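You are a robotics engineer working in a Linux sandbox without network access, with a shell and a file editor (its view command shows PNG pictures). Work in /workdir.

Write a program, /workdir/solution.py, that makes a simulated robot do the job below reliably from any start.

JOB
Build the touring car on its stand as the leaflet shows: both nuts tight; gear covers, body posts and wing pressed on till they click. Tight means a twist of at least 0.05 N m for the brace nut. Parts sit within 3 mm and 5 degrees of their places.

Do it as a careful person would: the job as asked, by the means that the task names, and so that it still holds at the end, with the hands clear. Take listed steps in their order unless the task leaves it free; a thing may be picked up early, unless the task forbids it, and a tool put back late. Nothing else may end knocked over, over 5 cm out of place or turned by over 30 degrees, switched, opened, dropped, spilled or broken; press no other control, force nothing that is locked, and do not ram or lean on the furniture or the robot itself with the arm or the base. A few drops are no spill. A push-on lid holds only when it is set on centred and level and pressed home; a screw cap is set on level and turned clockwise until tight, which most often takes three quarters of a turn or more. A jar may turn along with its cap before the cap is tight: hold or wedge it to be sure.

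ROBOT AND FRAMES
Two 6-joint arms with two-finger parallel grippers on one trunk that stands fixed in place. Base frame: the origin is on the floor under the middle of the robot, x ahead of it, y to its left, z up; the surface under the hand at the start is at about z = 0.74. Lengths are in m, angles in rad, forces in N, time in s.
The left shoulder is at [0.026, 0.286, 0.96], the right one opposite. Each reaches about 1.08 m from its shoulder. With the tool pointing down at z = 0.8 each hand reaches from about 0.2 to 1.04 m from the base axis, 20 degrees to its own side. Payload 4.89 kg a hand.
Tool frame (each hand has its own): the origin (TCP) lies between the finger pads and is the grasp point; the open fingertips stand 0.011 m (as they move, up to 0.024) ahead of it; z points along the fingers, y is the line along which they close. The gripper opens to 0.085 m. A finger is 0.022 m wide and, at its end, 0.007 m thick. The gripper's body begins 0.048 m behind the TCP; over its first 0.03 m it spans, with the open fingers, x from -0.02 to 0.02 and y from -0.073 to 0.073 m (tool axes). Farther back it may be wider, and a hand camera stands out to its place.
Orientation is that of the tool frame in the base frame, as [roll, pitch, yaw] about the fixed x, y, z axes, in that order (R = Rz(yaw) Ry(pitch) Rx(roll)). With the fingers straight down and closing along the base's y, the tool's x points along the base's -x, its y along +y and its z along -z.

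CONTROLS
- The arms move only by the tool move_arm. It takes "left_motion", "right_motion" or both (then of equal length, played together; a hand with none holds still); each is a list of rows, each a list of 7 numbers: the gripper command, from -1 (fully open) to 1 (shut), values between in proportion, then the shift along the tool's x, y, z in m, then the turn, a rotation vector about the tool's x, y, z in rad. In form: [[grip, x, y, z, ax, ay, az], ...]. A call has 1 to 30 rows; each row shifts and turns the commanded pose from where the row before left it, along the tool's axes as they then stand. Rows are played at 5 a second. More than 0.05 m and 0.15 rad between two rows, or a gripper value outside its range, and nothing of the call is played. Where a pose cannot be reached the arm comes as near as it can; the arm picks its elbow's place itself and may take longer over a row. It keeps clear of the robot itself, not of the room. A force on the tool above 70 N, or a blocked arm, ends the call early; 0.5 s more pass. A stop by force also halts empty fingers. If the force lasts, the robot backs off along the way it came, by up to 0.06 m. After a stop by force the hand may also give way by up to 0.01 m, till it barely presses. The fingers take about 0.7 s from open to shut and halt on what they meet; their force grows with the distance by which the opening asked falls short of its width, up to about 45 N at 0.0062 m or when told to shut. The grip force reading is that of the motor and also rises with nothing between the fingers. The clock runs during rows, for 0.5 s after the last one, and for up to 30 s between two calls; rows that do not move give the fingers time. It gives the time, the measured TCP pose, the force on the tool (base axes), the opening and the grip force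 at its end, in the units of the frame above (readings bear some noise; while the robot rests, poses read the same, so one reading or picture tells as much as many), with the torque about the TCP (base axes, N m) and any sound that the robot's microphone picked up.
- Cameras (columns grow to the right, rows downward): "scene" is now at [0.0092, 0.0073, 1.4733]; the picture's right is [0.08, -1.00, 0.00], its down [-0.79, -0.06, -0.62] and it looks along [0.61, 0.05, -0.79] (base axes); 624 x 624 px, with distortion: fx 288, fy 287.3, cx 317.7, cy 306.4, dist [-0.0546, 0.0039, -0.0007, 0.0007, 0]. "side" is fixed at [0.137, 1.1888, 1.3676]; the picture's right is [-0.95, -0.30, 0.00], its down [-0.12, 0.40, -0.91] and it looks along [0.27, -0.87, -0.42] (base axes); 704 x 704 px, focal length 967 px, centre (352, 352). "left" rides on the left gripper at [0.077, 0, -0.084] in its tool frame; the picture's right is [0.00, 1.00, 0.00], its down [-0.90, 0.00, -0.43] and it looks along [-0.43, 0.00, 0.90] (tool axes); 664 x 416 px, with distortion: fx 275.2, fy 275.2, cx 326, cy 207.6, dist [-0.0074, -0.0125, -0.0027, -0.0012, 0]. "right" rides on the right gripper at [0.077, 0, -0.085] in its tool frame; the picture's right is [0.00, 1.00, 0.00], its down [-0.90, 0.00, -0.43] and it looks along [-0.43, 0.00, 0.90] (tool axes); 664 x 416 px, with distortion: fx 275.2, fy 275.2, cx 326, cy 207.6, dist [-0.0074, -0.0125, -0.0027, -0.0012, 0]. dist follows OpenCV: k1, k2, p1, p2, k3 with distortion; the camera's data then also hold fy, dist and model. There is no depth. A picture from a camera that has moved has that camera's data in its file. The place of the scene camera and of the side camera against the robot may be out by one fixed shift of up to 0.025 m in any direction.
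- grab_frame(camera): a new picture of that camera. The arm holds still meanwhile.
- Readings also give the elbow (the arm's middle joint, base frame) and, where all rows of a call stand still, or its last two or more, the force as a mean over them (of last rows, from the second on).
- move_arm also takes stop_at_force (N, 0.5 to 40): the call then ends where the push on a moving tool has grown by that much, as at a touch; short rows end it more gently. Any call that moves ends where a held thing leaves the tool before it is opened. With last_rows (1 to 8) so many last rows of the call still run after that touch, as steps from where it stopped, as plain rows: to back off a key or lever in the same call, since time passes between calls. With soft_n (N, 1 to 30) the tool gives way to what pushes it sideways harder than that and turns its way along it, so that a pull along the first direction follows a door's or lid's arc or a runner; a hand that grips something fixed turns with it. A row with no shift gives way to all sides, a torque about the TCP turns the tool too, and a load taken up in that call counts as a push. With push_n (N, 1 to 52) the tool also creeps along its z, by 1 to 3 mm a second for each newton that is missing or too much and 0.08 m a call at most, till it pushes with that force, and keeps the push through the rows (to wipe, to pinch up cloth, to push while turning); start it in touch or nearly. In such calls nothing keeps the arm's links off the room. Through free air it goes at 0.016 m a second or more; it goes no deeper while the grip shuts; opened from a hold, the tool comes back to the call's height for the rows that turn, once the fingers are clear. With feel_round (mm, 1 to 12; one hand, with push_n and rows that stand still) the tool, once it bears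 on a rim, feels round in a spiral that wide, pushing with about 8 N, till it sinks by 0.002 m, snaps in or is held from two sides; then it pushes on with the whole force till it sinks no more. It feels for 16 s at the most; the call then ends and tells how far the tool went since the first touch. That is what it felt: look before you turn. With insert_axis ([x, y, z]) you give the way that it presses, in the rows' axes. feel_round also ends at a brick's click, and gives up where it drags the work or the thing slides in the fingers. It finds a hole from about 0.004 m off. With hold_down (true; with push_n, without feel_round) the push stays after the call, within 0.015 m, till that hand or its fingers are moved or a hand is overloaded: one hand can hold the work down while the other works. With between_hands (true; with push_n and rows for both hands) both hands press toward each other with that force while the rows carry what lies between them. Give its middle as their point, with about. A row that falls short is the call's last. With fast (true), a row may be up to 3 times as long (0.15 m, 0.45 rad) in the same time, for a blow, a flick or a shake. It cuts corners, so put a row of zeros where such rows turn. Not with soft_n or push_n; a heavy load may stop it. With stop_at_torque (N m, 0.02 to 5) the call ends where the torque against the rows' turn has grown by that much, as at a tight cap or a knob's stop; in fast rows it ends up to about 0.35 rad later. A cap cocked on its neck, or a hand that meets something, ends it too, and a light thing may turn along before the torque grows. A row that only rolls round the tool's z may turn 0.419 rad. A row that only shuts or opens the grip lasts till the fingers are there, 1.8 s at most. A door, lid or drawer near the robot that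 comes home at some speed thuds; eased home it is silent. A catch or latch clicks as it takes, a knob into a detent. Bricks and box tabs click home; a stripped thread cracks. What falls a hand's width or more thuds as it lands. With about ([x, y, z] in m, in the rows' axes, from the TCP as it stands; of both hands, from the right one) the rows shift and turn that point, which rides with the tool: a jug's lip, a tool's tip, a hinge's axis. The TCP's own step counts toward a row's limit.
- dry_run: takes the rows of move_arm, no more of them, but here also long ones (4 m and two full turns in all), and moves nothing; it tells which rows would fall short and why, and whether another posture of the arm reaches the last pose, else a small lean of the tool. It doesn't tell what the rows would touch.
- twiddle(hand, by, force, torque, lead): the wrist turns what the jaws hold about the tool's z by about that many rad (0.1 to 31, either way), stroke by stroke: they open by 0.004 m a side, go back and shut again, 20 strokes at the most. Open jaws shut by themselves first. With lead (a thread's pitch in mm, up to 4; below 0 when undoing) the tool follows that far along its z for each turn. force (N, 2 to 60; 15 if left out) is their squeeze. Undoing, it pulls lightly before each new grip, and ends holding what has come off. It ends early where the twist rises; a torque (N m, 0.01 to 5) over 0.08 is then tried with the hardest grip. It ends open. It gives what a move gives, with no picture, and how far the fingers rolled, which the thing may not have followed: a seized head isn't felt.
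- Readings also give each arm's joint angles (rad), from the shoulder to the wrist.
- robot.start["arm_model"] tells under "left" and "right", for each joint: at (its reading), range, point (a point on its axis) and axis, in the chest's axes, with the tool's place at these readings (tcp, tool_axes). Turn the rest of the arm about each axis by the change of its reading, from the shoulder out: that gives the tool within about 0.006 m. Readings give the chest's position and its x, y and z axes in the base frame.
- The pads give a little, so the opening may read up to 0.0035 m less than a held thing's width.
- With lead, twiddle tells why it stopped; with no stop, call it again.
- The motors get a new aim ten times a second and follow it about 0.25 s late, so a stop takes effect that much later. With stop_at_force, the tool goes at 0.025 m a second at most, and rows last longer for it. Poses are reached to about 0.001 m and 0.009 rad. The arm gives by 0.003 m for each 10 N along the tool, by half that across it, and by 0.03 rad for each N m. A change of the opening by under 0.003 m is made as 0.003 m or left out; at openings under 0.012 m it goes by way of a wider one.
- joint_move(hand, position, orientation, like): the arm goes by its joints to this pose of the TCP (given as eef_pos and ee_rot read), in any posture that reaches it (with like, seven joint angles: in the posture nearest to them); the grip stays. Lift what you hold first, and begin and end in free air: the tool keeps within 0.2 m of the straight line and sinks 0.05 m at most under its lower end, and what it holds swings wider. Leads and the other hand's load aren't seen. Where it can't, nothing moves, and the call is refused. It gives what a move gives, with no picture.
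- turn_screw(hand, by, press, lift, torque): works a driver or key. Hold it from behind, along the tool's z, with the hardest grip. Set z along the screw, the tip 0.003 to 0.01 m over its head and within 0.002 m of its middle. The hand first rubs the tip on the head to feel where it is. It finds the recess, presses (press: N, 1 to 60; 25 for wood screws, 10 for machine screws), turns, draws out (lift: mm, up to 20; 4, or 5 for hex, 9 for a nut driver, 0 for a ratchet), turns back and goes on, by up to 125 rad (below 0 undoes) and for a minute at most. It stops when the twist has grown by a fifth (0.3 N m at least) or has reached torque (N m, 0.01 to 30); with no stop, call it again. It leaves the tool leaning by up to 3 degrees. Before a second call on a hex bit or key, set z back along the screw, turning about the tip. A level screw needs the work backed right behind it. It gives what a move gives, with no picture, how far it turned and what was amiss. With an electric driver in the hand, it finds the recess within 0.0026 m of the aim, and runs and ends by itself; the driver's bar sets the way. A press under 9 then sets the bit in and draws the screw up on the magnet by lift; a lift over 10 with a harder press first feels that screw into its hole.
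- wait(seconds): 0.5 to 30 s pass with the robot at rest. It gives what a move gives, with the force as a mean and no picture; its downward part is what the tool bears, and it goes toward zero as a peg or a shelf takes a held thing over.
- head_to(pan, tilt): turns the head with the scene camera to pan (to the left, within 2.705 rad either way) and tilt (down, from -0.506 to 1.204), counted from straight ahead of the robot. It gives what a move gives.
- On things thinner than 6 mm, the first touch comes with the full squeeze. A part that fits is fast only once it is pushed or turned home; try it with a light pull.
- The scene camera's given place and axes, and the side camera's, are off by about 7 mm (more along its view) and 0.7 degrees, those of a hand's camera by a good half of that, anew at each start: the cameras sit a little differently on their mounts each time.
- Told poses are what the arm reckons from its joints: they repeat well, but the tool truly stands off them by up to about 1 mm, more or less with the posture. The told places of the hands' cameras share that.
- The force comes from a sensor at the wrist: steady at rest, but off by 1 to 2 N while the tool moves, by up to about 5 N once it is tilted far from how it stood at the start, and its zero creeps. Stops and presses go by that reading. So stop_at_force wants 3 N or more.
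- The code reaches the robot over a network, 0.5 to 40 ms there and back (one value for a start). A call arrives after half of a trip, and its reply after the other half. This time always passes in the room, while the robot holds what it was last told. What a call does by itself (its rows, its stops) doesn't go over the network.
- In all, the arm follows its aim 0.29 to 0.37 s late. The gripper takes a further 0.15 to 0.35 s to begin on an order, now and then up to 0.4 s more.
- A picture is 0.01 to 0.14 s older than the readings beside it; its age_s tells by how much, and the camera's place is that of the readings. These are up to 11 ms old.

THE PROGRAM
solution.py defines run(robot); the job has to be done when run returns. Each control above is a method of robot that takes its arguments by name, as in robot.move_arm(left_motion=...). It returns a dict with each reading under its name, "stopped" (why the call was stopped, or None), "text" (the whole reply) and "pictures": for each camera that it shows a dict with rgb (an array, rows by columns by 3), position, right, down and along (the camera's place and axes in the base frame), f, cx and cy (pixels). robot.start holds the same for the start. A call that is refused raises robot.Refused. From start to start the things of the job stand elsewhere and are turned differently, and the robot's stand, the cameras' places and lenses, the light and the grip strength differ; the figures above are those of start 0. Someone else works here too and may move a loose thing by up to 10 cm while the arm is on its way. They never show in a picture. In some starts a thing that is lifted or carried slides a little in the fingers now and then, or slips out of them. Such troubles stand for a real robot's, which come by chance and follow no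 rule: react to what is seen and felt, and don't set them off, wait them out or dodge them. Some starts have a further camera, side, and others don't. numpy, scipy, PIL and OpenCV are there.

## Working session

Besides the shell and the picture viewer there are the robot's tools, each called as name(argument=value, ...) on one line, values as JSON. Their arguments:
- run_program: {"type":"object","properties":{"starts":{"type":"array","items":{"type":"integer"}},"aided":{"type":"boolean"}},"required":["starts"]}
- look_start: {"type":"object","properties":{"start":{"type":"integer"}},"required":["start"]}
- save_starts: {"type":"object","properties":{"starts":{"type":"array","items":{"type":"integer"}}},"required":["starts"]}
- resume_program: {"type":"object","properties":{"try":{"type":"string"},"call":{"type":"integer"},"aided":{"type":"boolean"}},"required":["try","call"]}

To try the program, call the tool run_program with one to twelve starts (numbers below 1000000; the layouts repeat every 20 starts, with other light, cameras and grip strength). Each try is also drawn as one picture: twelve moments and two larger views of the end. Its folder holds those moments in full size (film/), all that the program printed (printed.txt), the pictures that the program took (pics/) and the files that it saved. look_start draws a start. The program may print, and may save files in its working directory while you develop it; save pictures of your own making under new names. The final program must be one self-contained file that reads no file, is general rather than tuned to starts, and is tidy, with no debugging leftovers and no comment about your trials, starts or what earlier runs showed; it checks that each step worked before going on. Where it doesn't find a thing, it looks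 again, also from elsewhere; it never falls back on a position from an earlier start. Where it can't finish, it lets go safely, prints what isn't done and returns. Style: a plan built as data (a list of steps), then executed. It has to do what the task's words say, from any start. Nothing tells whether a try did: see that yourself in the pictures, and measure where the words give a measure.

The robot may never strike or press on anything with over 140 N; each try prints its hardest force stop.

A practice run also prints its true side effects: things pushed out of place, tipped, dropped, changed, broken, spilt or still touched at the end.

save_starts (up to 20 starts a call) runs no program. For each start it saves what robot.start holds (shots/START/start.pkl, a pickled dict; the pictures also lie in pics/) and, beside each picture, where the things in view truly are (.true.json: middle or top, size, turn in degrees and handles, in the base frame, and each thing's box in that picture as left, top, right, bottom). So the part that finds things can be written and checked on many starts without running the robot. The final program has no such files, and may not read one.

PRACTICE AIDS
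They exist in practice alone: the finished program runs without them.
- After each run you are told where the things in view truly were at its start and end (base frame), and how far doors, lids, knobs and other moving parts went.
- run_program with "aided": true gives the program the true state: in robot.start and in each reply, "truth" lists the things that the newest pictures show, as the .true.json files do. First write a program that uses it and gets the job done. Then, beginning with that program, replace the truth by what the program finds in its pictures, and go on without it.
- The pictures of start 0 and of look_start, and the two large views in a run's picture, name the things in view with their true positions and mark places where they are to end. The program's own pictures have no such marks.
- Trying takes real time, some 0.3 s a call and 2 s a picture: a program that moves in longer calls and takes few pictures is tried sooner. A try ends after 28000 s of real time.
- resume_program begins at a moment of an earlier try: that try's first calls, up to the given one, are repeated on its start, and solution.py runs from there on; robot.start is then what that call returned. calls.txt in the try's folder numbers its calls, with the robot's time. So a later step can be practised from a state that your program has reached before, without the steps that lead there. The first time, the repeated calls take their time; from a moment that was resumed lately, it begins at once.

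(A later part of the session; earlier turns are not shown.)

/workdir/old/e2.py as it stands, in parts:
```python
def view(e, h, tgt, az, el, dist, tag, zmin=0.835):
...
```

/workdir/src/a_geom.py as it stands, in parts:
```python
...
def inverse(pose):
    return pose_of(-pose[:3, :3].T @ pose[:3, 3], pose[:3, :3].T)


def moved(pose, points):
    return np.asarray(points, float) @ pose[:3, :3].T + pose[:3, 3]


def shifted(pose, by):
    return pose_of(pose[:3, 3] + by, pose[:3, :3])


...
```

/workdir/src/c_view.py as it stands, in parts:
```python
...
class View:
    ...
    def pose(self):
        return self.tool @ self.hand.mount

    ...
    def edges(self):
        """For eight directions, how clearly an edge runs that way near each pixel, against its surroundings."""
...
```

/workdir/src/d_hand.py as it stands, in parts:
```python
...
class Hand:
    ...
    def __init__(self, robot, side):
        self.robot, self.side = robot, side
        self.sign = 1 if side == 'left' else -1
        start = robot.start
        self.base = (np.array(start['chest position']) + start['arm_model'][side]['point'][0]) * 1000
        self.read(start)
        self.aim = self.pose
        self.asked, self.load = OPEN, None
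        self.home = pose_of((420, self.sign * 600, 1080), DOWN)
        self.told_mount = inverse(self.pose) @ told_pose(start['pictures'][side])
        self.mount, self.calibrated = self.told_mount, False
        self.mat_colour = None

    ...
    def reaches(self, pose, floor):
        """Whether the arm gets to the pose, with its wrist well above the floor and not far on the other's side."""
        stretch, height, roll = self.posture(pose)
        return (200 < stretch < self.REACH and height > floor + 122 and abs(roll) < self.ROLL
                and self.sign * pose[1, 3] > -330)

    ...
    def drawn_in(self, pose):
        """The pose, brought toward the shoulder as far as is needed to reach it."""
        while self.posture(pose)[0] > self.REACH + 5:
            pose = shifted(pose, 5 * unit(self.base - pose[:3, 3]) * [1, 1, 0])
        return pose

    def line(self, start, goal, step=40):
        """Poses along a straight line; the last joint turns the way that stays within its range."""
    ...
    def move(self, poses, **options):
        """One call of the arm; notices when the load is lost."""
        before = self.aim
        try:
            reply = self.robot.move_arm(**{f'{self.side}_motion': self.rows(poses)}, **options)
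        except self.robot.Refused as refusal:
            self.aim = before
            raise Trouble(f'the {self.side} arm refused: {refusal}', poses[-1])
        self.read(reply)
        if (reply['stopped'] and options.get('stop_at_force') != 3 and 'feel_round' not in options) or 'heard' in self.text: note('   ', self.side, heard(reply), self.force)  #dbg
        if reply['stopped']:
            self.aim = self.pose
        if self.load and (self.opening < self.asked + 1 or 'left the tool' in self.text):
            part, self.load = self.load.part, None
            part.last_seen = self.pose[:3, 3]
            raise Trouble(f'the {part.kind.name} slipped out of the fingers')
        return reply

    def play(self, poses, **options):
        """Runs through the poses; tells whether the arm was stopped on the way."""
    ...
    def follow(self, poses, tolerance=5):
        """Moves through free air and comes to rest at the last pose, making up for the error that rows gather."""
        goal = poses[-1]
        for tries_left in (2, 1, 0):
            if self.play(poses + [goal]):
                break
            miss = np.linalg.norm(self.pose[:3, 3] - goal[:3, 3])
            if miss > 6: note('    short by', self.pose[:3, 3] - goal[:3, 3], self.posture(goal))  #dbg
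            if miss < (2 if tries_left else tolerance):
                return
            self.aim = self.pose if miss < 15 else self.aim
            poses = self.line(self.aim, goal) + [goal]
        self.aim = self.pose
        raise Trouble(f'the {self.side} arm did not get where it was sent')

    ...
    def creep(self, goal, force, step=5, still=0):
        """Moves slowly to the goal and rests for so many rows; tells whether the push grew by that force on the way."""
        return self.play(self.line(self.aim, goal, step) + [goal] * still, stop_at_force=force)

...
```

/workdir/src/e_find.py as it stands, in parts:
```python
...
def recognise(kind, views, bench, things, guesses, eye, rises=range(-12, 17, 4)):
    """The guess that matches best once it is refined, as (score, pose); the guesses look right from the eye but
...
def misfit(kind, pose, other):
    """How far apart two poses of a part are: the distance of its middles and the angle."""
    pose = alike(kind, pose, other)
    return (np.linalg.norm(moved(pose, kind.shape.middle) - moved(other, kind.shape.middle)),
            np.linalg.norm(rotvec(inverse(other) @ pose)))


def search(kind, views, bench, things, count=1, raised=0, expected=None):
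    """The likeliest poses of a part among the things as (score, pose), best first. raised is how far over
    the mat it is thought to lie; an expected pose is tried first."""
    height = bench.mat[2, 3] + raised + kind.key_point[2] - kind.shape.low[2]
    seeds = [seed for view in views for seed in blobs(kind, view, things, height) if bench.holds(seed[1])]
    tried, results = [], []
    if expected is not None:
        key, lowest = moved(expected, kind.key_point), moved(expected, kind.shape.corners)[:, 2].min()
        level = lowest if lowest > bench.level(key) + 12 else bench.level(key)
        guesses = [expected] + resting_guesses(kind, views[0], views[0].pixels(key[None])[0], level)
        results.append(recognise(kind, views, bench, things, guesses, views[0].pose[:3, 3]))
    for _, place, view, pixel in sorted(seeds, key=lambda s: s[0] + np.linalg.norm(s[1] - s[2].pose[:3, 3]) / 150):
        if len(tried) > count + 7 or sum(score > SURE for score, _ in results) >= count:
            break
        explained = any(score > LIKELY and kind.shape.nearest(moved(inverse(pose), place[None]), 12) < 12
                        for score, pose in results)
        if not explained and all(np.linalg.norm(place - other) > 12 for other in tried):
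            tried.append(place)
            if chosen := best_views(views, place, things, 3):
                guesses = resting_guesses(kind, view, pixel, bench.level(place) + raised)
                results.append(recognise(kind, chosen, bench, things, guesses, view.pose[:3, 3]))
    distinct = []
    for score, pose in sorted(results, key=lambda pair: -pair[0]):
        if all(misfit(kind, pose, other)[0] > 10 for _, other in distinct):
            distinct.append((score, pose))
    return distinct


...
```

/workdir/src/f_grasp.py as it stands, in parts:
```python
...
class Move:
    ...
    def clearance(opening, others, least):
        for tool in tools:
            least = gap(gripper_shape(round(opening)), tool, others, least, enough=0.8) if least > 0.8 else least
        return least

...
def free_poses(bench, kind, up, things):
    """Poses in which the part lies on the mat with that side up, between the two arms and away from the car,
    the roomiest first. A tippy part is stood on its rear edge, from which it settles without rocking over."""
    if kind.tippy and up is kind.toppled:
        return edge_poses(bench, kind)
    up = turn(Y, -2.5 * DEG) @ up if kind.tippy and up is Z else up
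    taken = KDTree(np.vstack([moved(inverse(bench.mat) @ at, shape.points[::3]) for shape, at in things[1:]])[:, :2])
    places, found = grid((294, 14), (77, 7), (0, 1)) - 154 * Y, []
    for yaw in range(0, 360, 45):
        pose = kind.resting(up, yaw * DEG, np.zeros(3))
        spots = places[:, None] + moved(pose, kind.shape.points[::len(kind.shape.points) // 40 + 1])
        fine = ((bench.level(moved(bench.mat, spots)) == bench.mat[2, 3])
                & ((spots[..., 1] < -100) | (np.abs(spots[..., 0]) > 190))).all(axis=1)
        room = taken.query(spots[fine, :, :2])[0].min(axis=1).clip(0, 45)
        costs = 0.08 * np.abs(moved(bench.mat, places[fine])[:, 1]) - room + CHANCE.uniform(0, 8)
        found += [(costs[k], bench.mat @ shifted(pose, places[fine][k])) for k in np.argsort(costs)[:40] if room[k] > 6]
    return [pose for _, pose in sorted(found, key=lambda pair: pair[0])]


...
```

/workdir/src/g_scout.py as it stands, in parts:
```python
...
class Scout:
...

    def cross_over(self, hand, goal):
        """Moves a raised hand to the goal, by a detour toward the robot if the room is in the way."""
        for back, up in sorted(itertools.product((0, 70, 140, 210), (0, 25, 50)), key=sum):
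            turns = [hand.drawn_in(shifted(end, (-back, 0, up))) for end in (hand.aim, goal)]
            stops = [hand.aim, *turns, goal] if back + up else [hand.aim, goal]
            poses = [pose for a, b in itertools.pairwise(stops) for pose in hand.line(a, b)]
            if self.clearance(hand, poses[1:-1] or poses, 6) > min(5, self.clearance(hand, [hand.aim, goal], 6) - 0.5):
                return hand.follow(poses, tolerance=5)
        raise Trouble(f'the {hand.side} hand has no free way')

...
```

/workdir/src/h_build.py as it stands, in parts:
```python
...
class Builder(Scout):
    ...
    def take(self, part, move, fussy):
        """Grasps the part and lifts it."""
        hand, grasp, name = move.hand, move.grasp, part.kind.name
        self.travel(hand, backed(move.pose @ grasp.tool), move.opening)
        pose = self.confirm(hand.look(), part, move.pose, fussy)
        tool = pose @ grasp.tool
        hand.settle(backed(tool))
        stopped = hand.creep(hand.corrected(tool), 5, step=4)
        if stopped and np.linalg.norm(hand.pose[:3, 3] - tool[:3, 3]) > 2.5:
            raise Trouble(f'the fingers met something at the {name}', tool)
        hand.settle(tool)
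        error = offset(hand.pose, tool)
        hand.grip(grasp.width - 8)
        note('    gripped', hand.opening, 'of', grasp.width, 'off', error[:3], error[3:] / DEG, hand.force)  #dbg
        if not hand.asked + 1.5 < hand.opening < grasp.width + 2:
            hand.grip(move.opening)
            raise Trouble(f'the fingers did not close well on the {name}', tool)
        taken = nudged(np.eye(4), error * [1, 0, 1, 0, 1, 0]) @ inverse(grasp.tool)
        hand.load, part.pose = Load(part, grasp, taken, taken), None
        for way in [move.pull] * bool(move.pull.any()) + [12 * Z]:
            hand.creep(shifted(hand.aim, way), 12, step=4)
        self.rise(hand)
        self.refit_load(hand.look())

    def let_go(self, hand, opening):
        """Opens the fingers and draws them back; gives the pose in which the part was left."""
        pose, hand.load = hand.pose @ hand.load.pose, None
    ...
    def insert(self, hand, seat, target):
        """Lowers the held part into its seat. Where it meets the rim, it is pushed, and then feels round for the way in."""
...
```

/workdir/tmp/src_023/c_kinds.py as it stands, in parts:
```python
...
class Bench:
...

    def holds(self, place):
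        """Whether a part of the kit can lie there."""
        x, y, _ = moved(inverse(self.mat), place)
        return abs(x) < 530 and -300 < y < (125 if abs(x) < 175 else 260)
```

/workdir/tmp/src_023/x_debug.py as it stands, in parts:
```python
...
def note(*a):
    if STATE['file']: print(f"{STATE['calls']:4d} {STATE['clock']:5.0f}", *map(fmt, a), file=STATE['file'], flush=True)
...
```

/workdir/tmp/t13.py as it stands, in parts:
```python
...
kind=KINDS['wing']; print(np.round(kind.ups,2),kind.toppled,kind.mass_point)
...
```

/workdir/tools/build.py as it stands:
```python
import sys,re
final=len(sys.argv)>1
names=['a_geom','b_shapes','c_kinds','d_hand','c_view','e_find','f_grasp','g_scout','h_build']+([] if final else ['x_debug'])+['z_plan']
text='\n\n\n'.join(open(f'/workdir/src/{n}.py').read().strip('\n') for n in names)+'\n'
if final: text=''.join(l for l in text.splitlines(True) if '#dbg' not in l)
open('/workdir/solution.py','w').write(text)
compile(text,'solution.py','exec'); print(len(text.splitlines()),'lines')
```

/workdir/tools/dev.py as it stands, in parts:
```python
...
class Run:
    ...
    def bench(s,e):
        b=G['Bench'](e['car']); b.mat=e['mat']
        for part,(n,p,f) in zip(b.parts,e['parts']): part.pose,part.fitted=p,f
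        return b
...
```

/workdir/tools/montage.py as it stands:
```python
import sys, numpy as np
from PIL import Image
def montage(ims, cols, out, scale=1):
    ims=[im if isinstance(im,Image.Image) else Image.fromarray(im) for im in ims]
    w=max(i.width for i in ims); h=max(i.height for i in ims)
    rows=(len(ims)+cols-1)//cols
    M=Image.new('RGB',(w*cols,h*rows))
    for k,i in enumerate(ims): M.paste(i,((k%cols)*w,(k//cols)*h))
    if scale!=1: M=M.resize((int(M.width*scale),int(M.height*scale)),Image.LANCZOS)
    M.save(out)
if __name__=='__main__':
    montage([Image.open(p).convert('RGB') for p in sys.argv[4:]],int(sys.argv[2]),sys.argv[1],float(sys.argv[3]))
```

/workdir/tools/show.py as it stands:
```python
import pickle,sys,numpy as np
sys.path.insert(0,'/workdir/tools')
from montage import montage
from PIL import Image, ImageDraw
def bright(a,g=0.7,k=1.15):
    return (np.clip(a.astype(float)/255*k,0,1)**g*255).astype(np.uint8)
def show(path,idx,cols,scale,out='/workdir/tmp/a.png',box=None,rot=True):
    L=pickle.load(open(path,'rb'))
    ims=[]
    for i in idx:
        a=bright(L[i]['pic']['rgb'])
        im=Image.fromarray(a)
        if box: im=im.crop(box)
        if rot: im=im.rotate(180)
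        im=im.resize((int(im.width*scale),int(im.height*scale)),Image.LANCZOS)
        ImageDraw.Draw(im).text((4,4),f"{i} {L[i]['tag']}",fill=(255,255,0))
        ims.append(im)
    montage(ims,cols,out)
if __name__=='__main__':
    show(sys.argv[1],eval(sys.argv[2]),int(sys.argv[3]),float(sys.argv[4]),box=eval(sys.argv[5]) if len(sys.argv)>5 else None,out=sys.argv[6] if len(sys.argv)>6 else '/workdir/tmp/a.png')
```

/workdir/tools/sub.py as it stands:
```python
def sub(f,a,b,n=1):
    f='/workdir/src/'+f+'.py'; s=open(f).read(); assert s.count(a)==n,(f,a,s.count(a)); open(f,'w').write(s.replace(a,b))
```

run_program(starts=[0], aided=true)

```text
start 0: the program ran to its end; ended at 26 s after 25 calls; force stops 2, the hardest at 70 N; side effects: none; picture: runs/025_start0/film.png
truly, at the start (base frame, m): drive battery middle [0.435, 0.382, 0.757], turned -90.0 degrees; battery brace middle [0.408, 0.295, 0.759], turned 144.0 degrees; receiver middle [0.573, 0.195, 0.756], turned -167.0 degrees; steering servo middle [0.455, 0.095, 0.764], turned -114.0 degrees; speed control middle [0.413, 0.142, 0.758], turned 163.0 degrees; drive motor middle [0.434, -0.041, 0.765], turned -90.0 degrees; wheel axle middle [0.632, 0.333, 0.778], turned -90.0 degrees; wheel axle middle [0.632, -0.151, 0.778], turned -90.0 degrees; drive shaft middle [0.434, -0.176, 0.769], turned -90.0 degrees; top deck middle [0.502, 0.092, 0.762], turned -90.0 degrees; foam bumper middle [0.499, 0.324, 0.756], turned 0.0 degrees; brace nut middle [0.352, 0.43, 0.748], turned -33.0 degrees; brace nut middle [0.668, -0.321, 0.746], turned -15.0 degrees; gear cover middle [0.508, 0.421, 0.755], turned -62.0 degrees; gear cover middle [0.612, -0.294, 0.751], turned -163.0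 degrees; body post middle [0.657, 0.453, 0.754], turned 172.0 degrees
truly, at the end (base frame, m): drive battery middle [0.435, 0.382, 0.757], turned -90.0 degrees; battery brace middle [0.408, 0.295, 0.759], turned 144.0 degrees; receiver middle [0.573, 0.195, 0.756], turned -167.0 degrees; steering servo middle [0.455, 0.095, 0.764], turned -114.0 degrees; speed control middle [0.413, 0.142, 0.758], turned 163.0 degrees; drive motor middle [0.434, -0.041, 0.765], turned -90.0 degrees; wheel axle middle [0.632, 0.333, 0.778], turned -90.0 degrees; wheel axle middle [0.632, -0.151, 0.778], turned -90.0 degrees; drive shaft middle [0.434, -0.176, 0.769], turned -90.0 degrees; top deck middle [0.502, 0.092, 0.762], turned -90.0 degrees; foam bumper middle [0.499, 0.324, 0.756], turned 0.0 degrees; brace nut middle [0.352, 0.43, 0.748], turned -33.0 degrees; brace nut middle [0.668, -0.321, 0.746], turned -15.0 degrees; gear cover middle [0.508, 0.421, 0.755], turned -62.0 degrees; gear cover middle [0.612, -0.294, 0.751], turned -163.0 degrees; body post middle [0.657, 0.453, 0.754], turned 172.0 degrees
reach, approached as far as the arm can: row 1 (row 1: joint 3 at its end (1 is at the shoulder); short by 0.01 m and 0.0 rad)', "right joints allow a turn about the tool's z of: [2.967, -2.967]", 'hardest press of base, trunk or arm so far: 68 N']
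[0.8103, -0.3381, 1.2212] None ['right hand out of reach, approached as far as the arm can: row 1 (row 1: joint 3 at its end (1 is at the shoulder); short by 0.01 m and 0.0 rad)', "right joints allow a turn about the tool's z of: [2.967, -2.967]", 'hardest press of base, trunk or arm so far: 68 N']
[0.8125, -0.3381, 1.2197] None ['right hand out of reach, approached as far as the arm can: row 1 (row 1: joint 3 at its end (1 is at the shoulder); short by 0.01 m and 0.0 rad)', "right joints allow a turn about the tool's z of: [2.967, -2.967]", 'hardest press of base, trunk or arm so far: 68 N']
[0.8146, -0.3392, 1.2191] None ['right hand out of reach, approached as far as the arm can: row 1 (row 1: joint 3 at its end (1 is at the shoulder); short by 0.01 m and 0.0 rad)', "right joints allow a turn about the tool's z of: [2.967, -2.967]", 'hardest press of base, trunk or arm so far: 68 N']
[0.8163, -0.3388, 1.2182] None ['right hand out of reach, approached as far as the arm can: row 1 (row 1: joint 3 at its end (1 is at the shoulder); short by 0.01 m and 0.0 rad)', "right joints allow a turn about the tool's z of: [2.967, -2.967]", 'hardest press of base, trunk or arm so far: 68 N']
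[0.8179, -0.3389, 1.218] None ['right hand out of reach, approached as far as the arm can: row 1 (row 1: joint 3 at its end (1 is at the shoulder); short by 0.01 m and 0.0 rad)', "right joints allow a turn about the tool's z of: [2.967, -2.967]", 'hardest press of base, trunk or arm so far: 68 N']
[0.8201, -0.3396, 1.2169] None ['right hand out of reach, approached as far as the arm can: row 1 (row 1: joint 3 at its end (1 is at the shoulder); short by 0.01 m and 0.0 rad)', "right joints allow a turn about the tool's z of: [2.967, -2.967]", 'hardest press of base, trunk or arm so far: 68 N']
[0.8218, -0.3393, 1.2161] None ['right hand out of reach, approached as far as the arm can: row 1 (row 1: joint 3 at its end (1 is at the shoulder); short by 0.01 m and 0.0 rad)', "right joints allow a turn about the tool's z of: [2.967, -2.967]", 'hardest press of base, trunk or arm so far: 68 N']
[0.7224, -0.3367, 1.2135] None ["right joints allow a turn about the tool's z of: [2.967, -2.967]", 'hardest press of base, trunk or arm so far: 68 N']
```

```bash
cd /workdir && cut -c1-260 runs/025_start0/printed.txt | head -18; grep -h "hardest" runs/023*/printed.txt | head -2
```

```text
[0.5771, -0.3162, 1.2159] None ["right joints allow a turn about the tool's z of: [2.967, -2.967]"]
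[0.6273, -0.3167, 1.2158] None ["right joints allow a turn about the tool's z of: [2.967, -2.967]"]
[0.6768, -0.3165, 1.2166] None ["right joints allow a turn about the tool's z of: [2.967, -2.967]"]
[0.7074, -0.318, 1.2172] stopped in row 3 (right hand): the force on the tool passed its limit at 70 N (the readings are from after the stop); the commanded pose is now the measured one ["right joints allow a turn about the tool's z of: [2.967, -2.967]", 'the 
[0.7374, -0.3371, 1.2258] stopped in row 3 (right hand): the force on the tool passed its limit at 70 N (the readings are from after the stop); the commanded pose is now the measured one ["right joints allow a turn about the tool's z of: [2.967, -2.967]", 'the
[0.7396, -0.3309, 1.2248] stopped in row 2 (right hand): the arm was blocked (hand on something outside); the commanded pose is now the measured one ["right joints allow a turn about the tool's z of: [2.967, -2.967]", 'the right wrist leant on something, up to
[0.7904, -0.3312, 1.2243] None ["right joints allow a turn about the tool's z of: [2.967, -2.967]", 'the right wrist leant on something, up to 32 N', 'hardest press of base, trunk or arm so far: 68 N']
[0.7978, -0.3338, 1.2254] stopped in row 2 (right hand): the arm was blocked; the commanded pose is now the measured one ['right hand out of reach, approached as far as the arm can: row 1 (row 1: joint 3 at its end (1 is at the shoulder); short by 0.008 m and 
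back
[0.7883, -0.3335, 1.2263] stopped in row 3 (right hand): the arm was blocked; the commanded pose is now the measured one ["right joints allow a turn about the tool's z of: [2.967, -2.967]", 'the right wrist leant on something, up to 28 N', 'hardest press of ba
[0.7386, -0.3336, 1.224] None ["right joints allow a turn about the tool's z of: [2.967, -2.967]", 'the right wrist leant on something, up to 36 N', 'hardest press of base, trunk or arm so far: 68 N']
[0.7322, -0.3348, 1.225] stopped in row 3 (right hand): the arm was blocked; the commanded pose is now the measured one ["right joints allow a turn about the tool's z of: [2.967, -2.967]", 'the right wrist leant on something, up to 35 N', 'hardest press of bas
[0.7289, -0.3356, 1.2242] stopped in row 2 (right hand): the arm was blocked; the commanded pose is now the measured one ["right joints allow a turn about the tool's z of: [2.967, -2.967]", 'the right wrist leant on something, up to 22 N', 'hardest press of ba
small steps
[0.7336, -0.3356, 1.2249] stopped in row 2 (right hand): the arm was blocked; the commanded pose is now the measured one ["right joints allow a turn about the tool's z of: [2.967, -2.967]", 'the right wrist leant on something, up to 27 N', 'hardest press of ba
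[0.7736, -0.3362, 1.2245] None ["right joints allow a turn about the tool's z of: [2.967, -2.967]", 'the right wrist leant on something, up to 5 N', 'hardest press of base, trunk or arm so far: 68 N']
[0.8052, -0.3375, 1.2235] None ['right hand out of reach, approached as far as the arm can: row 1 (row 1: joint 3 at its end (1 is at the shoulder); short by 0.008 m and 0.0 rad)', "right joints allow a turn about the tool's z of: [2.967, -2.967]", 'hardest pr
[0.8062, -0.3373, 1.2229] None ['right hand out of reach, approached as far as the arm can: row 1 (row 1: joint 3 at its end (1 is at the shoulder); short by 0.038 m and 0.0 rad)', "right joints allow a turn about the tool's z of: [2.967, -2.967]", 'hardest pr
```

```bash
cd /workdir && python - <<'E'
import sys; sys.path.insert(0,'tools')
from sub import sub
sub('d_hand',"""        if reply['stopped']:
            self.aim = self.pose
        if self.load""","""        if reply['stopped'] or 'out of reach' in self.text:
            self.aim = self.pose
        if self.load""")
sub('d_hand',"            self.aim = self.pose if miss < 15 else self.aim\n","            self.aim = self.pose\n")
sub('e_find',"""                results.append(recognise(kind, chosen, bench, things, guesses, view.pose[:3, 3]))
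""","""                score, pose = recognise(kind, chosen, bench, things, guesses, view.pose[:3, 3])
                if all(misfit(kind, pose, at)[0] > 8 for shape, at in things if shape is kind.shape):
                    results.append((score, pose))
""")
sub('c_kinds',"""    def holds(self, place):""",'''    def inward(self, place):
        """The level way from the place to the nearest one that is a hand's width from the table's edges."""
        local = moved(inverse(self.mat), place)
        return self.mat[:3, :3] @ (local.clip((-330, -200, -math.inf), (440, math.inf, math.inf)) - local)

    def holds(self, place):''')
sub('g_scout',"""    def cross_over(self, hand, goal):
        \"\"\"Moves a raised hand to the goal, by a detour toward the robot if the room is in the way.\"\"\"
        for back, up in sorted(itertools.product((0, 70, 140, 210), (0, 25, 50)), key=sum):
            turns = [hand.drawn_in(shifted(end, (-back, 0, up))) for end in (hand.aim, goal)]
""","""    def leave_edge(self, hand):
        \"\"\"Brings a part that was picked up at the table's edge in over the mat, where it can't fall to the floor.\"\"\"
        way = self.bench.inward(hand.aim[:3, 3])
        for rise in (2, 10, 20, 30, 45) if np.linalg.norm(way) > 15 else ():
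            start, end = shifted(hand.aim, rise * Z), shifted(hand.aim, rise * Z + way)
            poses = hand.line(start, end, 5)
            if hand.reaches(end, self.bench.mat[2, 3]) and self.clearance(hand, poses, 6) > 5:
                hand.play(hand.line(hand.aim, start, 5) + poses, stop_at_force=8)
                return

    def cross_over(self, hand, goal):
        \"\"\"Moves a raised hand to the goal, by a detour toward the robot if the room is in the way.\"\"\"
        for back, up in sorted(itertools.product((0, 70, 140, 210), (0, 25, 50)), key=sum):
            turns = [shifted(end, (-back, 0, up)) for end in (hand.aim, goal)]
            turns = [hand.drawn_in(shifted(at, self.bench.inward(at[:3, 3]) * bool(hand.load))) for at in turns]
""")
sub('h_build',"""            hand.creep(shifted(hand.aim, way), 12, step=4)
        self.rise(hand)
""","""            hand.creep(shifted(hand.aim, way), 12, step=4)
        before = hand.pose  #dbg
        self.leave_edge(hand)
        if np.linalg.norm(self.bench.inward(before[:3, 3])) > 15: note('    edge', self.bench.inward(before[:3, 3]), hand.pose[:3, 3] - before[:3, 3])  #dbg
        self.rise(hand)
""")
sub('f_grasp',"""        costs = 0.08 * np.abs(moved(bench.mat, places[fine])[:, 1]) - room + CHANCE.uniform(0, 8)
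""","""        middles = moved(bench.mat, places[fine])
        costs = 0.08 * np.abs(middles[:, 1]) + 0.35 * bench.inward(middles)[:, 0] - room + CHANCE.uniform(0, 8)
""")
sub('c_kinds',"return self.mat[:3, :3] @ (local.clip((-330, -200, -math.inf), (440, math.inf, math.inf)) - local)",
"return (local.clip((-330, -200, -math.inf), (440, math.inf, math.inf)) - local) @ self.mat[:3, :3].T")
E
python tools/build.py; cat tmp/t13.py | head -40; cat tools/dev.py | head -50
```

```text
2198 lines
import sys; sys.path.insert(0,'/workdir/tools')
from dev import *
loadsrc(*ALL)
M=pickle.load(open('data/mounts.pkl','rb'))
kind=KINDS['wing']; print(np.round(kind.ups,2),kind.toppled,kind.mass_point)
rng=np.random.default_rng(1)
for k in eval(sys.argv[1]):
  for up in [kind.ups[i] for i in eval(sys.argv[2])]:
    D=pickle.load(open(f'data/s{k}.pkl','rb'))
    class R: start=D['start']
    B=Builder(R); hands=B.hands; B.bench=bench=Bench(M[k]['leftcar']); bench.mat=pose_of(D['C'],turn(Z,-90*DEG))
    for part,(n,p,sc) in zip(bench.parts,pickle.load(open(f'data/found{k}.pkl','rb'))): part.pose=p
    seats=[s for st in PLAN for s in st.seats]
    for seat in seats[:-2]:
        part=[p for p in bench.parts if p.kind is seat.kind and not p.fitted][0]; part.pose,part.fitted=pose_of(seat.at),True
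    seat=seats[-2]; part=[p for p in bench.parts if p.kind is kind][0]
    while True:
        part.pose=kind.resting(up,rng.uniform(0,6.28),moved(bench.mat,[rng.uniform(-330,330),rng.uniform(-220,60),0]))
        if gap(kind.shape,part.pose,bench.things(but=part),5)>4 and (abs(where(bench,kind,part.pose)[0][0])>200 or where(bench,kind,part.pose)[0][1]<-100): break
    line=f'{k}: up {np.round(up,2)} {fmt(where(bench,kind,part.pose))}'
    for n in range(6):
        t=time.time()
        P=Planner(bench,hands,part); m=P.to_seat(seat,n<4) or P.aside() or P.to_seat(seat,False)
        if not m: line+=f'\n    FAIL {time.time()-t:.1f}s'; break
        line+=f"\n    {describe(m)} {time.time()-t:.1f}s"+(f" drop {lowest([(part.kind.shape,m.target)])-bench.mat[2,3]:.1f} {fmt(where(bench,kind,m.target))}" if m.aside else '')
        part.pose=shifted(m.target,(bench.mat[2,3]-lowest([(part.kind.shape,m.target)]))*Z)
        if not m.aside: break
    print(line if len(sys.argv)>3 else (k,np.round(up,1).tolist(),n+1,'ok' if m and not m.aside else 'FAIL '+line),flush=True)
import sys,pickle,time
sys.path.insert(0,'/workdir/tools')
import numpy as np
from PIL import Image, ImageDraw
from montage import montage
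from show import bright
np.set_printoptions(precision=2,suppress=True,linewidth=170)
G={}
def loadsrc(*names):
    global G
    G=sys._getframe(1).f_globals
    for n in names: exec(compile(open(f'/workdir/src/{n}.py').read(),n,'exec'),G)
def overlay(view,items,scale=3,box=None,rot=True,col=(0,255,255),text=None):
    g=G
    im=Image.fromarray(bright(np.where(view.clear[...,None],view.rgb,view.rgb//2+np.array([40,0,0],np.uint8)))); im=im.resize((int(im.width*scale),int(im.height*scale)),Image.BICUBIC); d=ImageDraw.Draw(im); allp=[]
    for shape,pose in items:
        local=g['inverse'](view.pose)@pose
        idx=shape.edges_seen(g['inverse'](local)[:3,3]); px=view.project(g['moved'](local,shape.traces[idx])); allp.append(px)
        for u,v in (px+0.5)*scale: d.point([u,v],fill=col) if scale<2.5 else d.rectangle([u-0.7,v-0.7,u+0.2,v+0.2],fill=col)
    if isinstance(box,(int,float)):
        p=allp[0]; c=(p.min(0)+p.max(0))/2; box=(c[0]-box,c[1]-box*.8,c[0]+box,c[1]+box*.8)
    if box is not None: im=im.crop([int(b*scale) for b in box])
    im=im.rotate(180) if rot else im
    if text: ImageDraw.Draw(im).text((3,3),text,fill=(255,255,0))
    return im
NAMES={'battery brace':'brace','body post':'post','brace nut':'nut','drive battery':'battery','drive motor':'motor','drive shaft':'shaft','foam bumper':'bumper','gear cover':'cover','receiver':'receiver','speed control':'control','steering servo':'servo','top deck':'deck','wheel axle':'axle'}
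def load(k,mounts=None):
    D=pickle.load(open(f'/workdir/data/s{k}.pkl','rb'))
    class R: start=D['start']
    hands={s:G['Hand'](R,s) for s in('left','right')}
    for s,h in hands.items():
        h.calibrated=False
        if mounts is not None: h.mount=mounts[k][s]; h.calibrated=True
    V=[]
    for r in D['log']:
        v=G['View'](r['pic'],hands[r['cam']]); v.tag=r['tag']; V.append(v)
    car=G['pose_of'](D['C'],G['turn'](G['Z'],-np.pi/2))
    if mounts is not None:
      for h in hands.values():
        g=np.array([(x,y,0) for x in range(-345,345,8) for y in range(-240,90,8)],float); c=[]
        for v in V:
            if v.hand is h: px=v.pixels(G['moved'](car,g)); px=np.rint(px[v.shows(px)]).astype(int); c.append(v.rgb[px[:,1],px[:,0]])
        c=np.vstack(c).astype(float); c=c[c[:,1]>np.percentile(c[:,1],40)]; t=np.median(c/c[:,1:2],axis=0)
        h.mat_colour=(t*np.percentile(c[:,1],30)).astype(np.float32)
    return D,hands,V
def plane_offsets(shape,obs,reach=1.5,least=60,thr=0.0):
    g=G; n=len(shape.planes); ys=[];ws=[]
    import scipy.sparse as sp
    I=[];J=[];V=[];k=0
    for pose,v,others in obs:
```

```bash
cd /workdir && head -12 tmp/t12.py | cut -c1-200; OMP_NUM_THREADS=1 timeout 500 python tmp/t12.py "[0,6,14]" 2>&1 | cut -c1-200 | tail -30
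```

```text
import sys; sys.path.insert(0,'/workdir/tools')
from dev import *
loadsrc(*ALL)
M=pickle.load(open('data/mounts.pkl','rb')); verbose=len(sys.argv)>2
for k in eval(sys.argv[1]):
    D=pickle.load(open(f'data/s{k}.pkl','rb'))
    class R: start=D['start']
    B=Builder(R); hands=B.hands; B.bench=bench=Bench(M[k]['leftcar']); bench.mat=pose_of(D['C'],turn(Z,-90*DEG))
    for part,(n,p,sc) in zip(bench.parts,pickle.load(open(f'data/found{k}.pkl','rb'))):
        assert n==part.kind.name; part.pose=p
        if (k,n)==(13,'nut') and moved(inverse(bench.mat),p[:3,3])[0]<0: part.pose=KINDS[n].resting(-Z,0,np.r_[p[:2,3],740])
        if (k,n)==(12,'cover') and p[2,2]<0: part.pose=p@pose_of((0,0,12.5),turn(X,np.pi))
0:
    nut left aside c4.7 w16+12/10 tip[-0.5 0.0 7.5] lean 45/45 pull 0 0.9s drop 1.3
    receiver left seat c3.1 w26+4/8 tip[-3.8 0.0 12.5] lean 15/15 pull 0 1.6s
    bumper left seat c5.0 w25+12/8 tip[-1.5 30.0 9.0] lean 0/0 pull 0 0.7s 16s
6:
    receiver left aside c1.3 w20+12/10 tip[0.0 0.0 7.0] lean 0/0 pull 0 3.2s drop 0.0
    post right aside c6.6 w13+12/10 tip[2.1 0.0 10.8] lean 45/45 pull 0 0.4s drop 0.0
    bumper left seat c5.0 w25+12/8 tip[-1.5 30.0 9.0] lean 0/0 pull 0 0.9s 21s
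14:
    brace right seat c2.0 w8+12/8 tip[1.1 0.0 7.7] lean 10/15 pull 0 0.6s
    receiver right seat c1.8 w26+7/8 tip[-1.4 0.0 11.1] lean 15/15 pull 0 1.6s
    bumper left seat c5.0 w25+12/8 tip[-1.5 30.0 9.0] lean 0/0 pull 0 0.9s 15s
```

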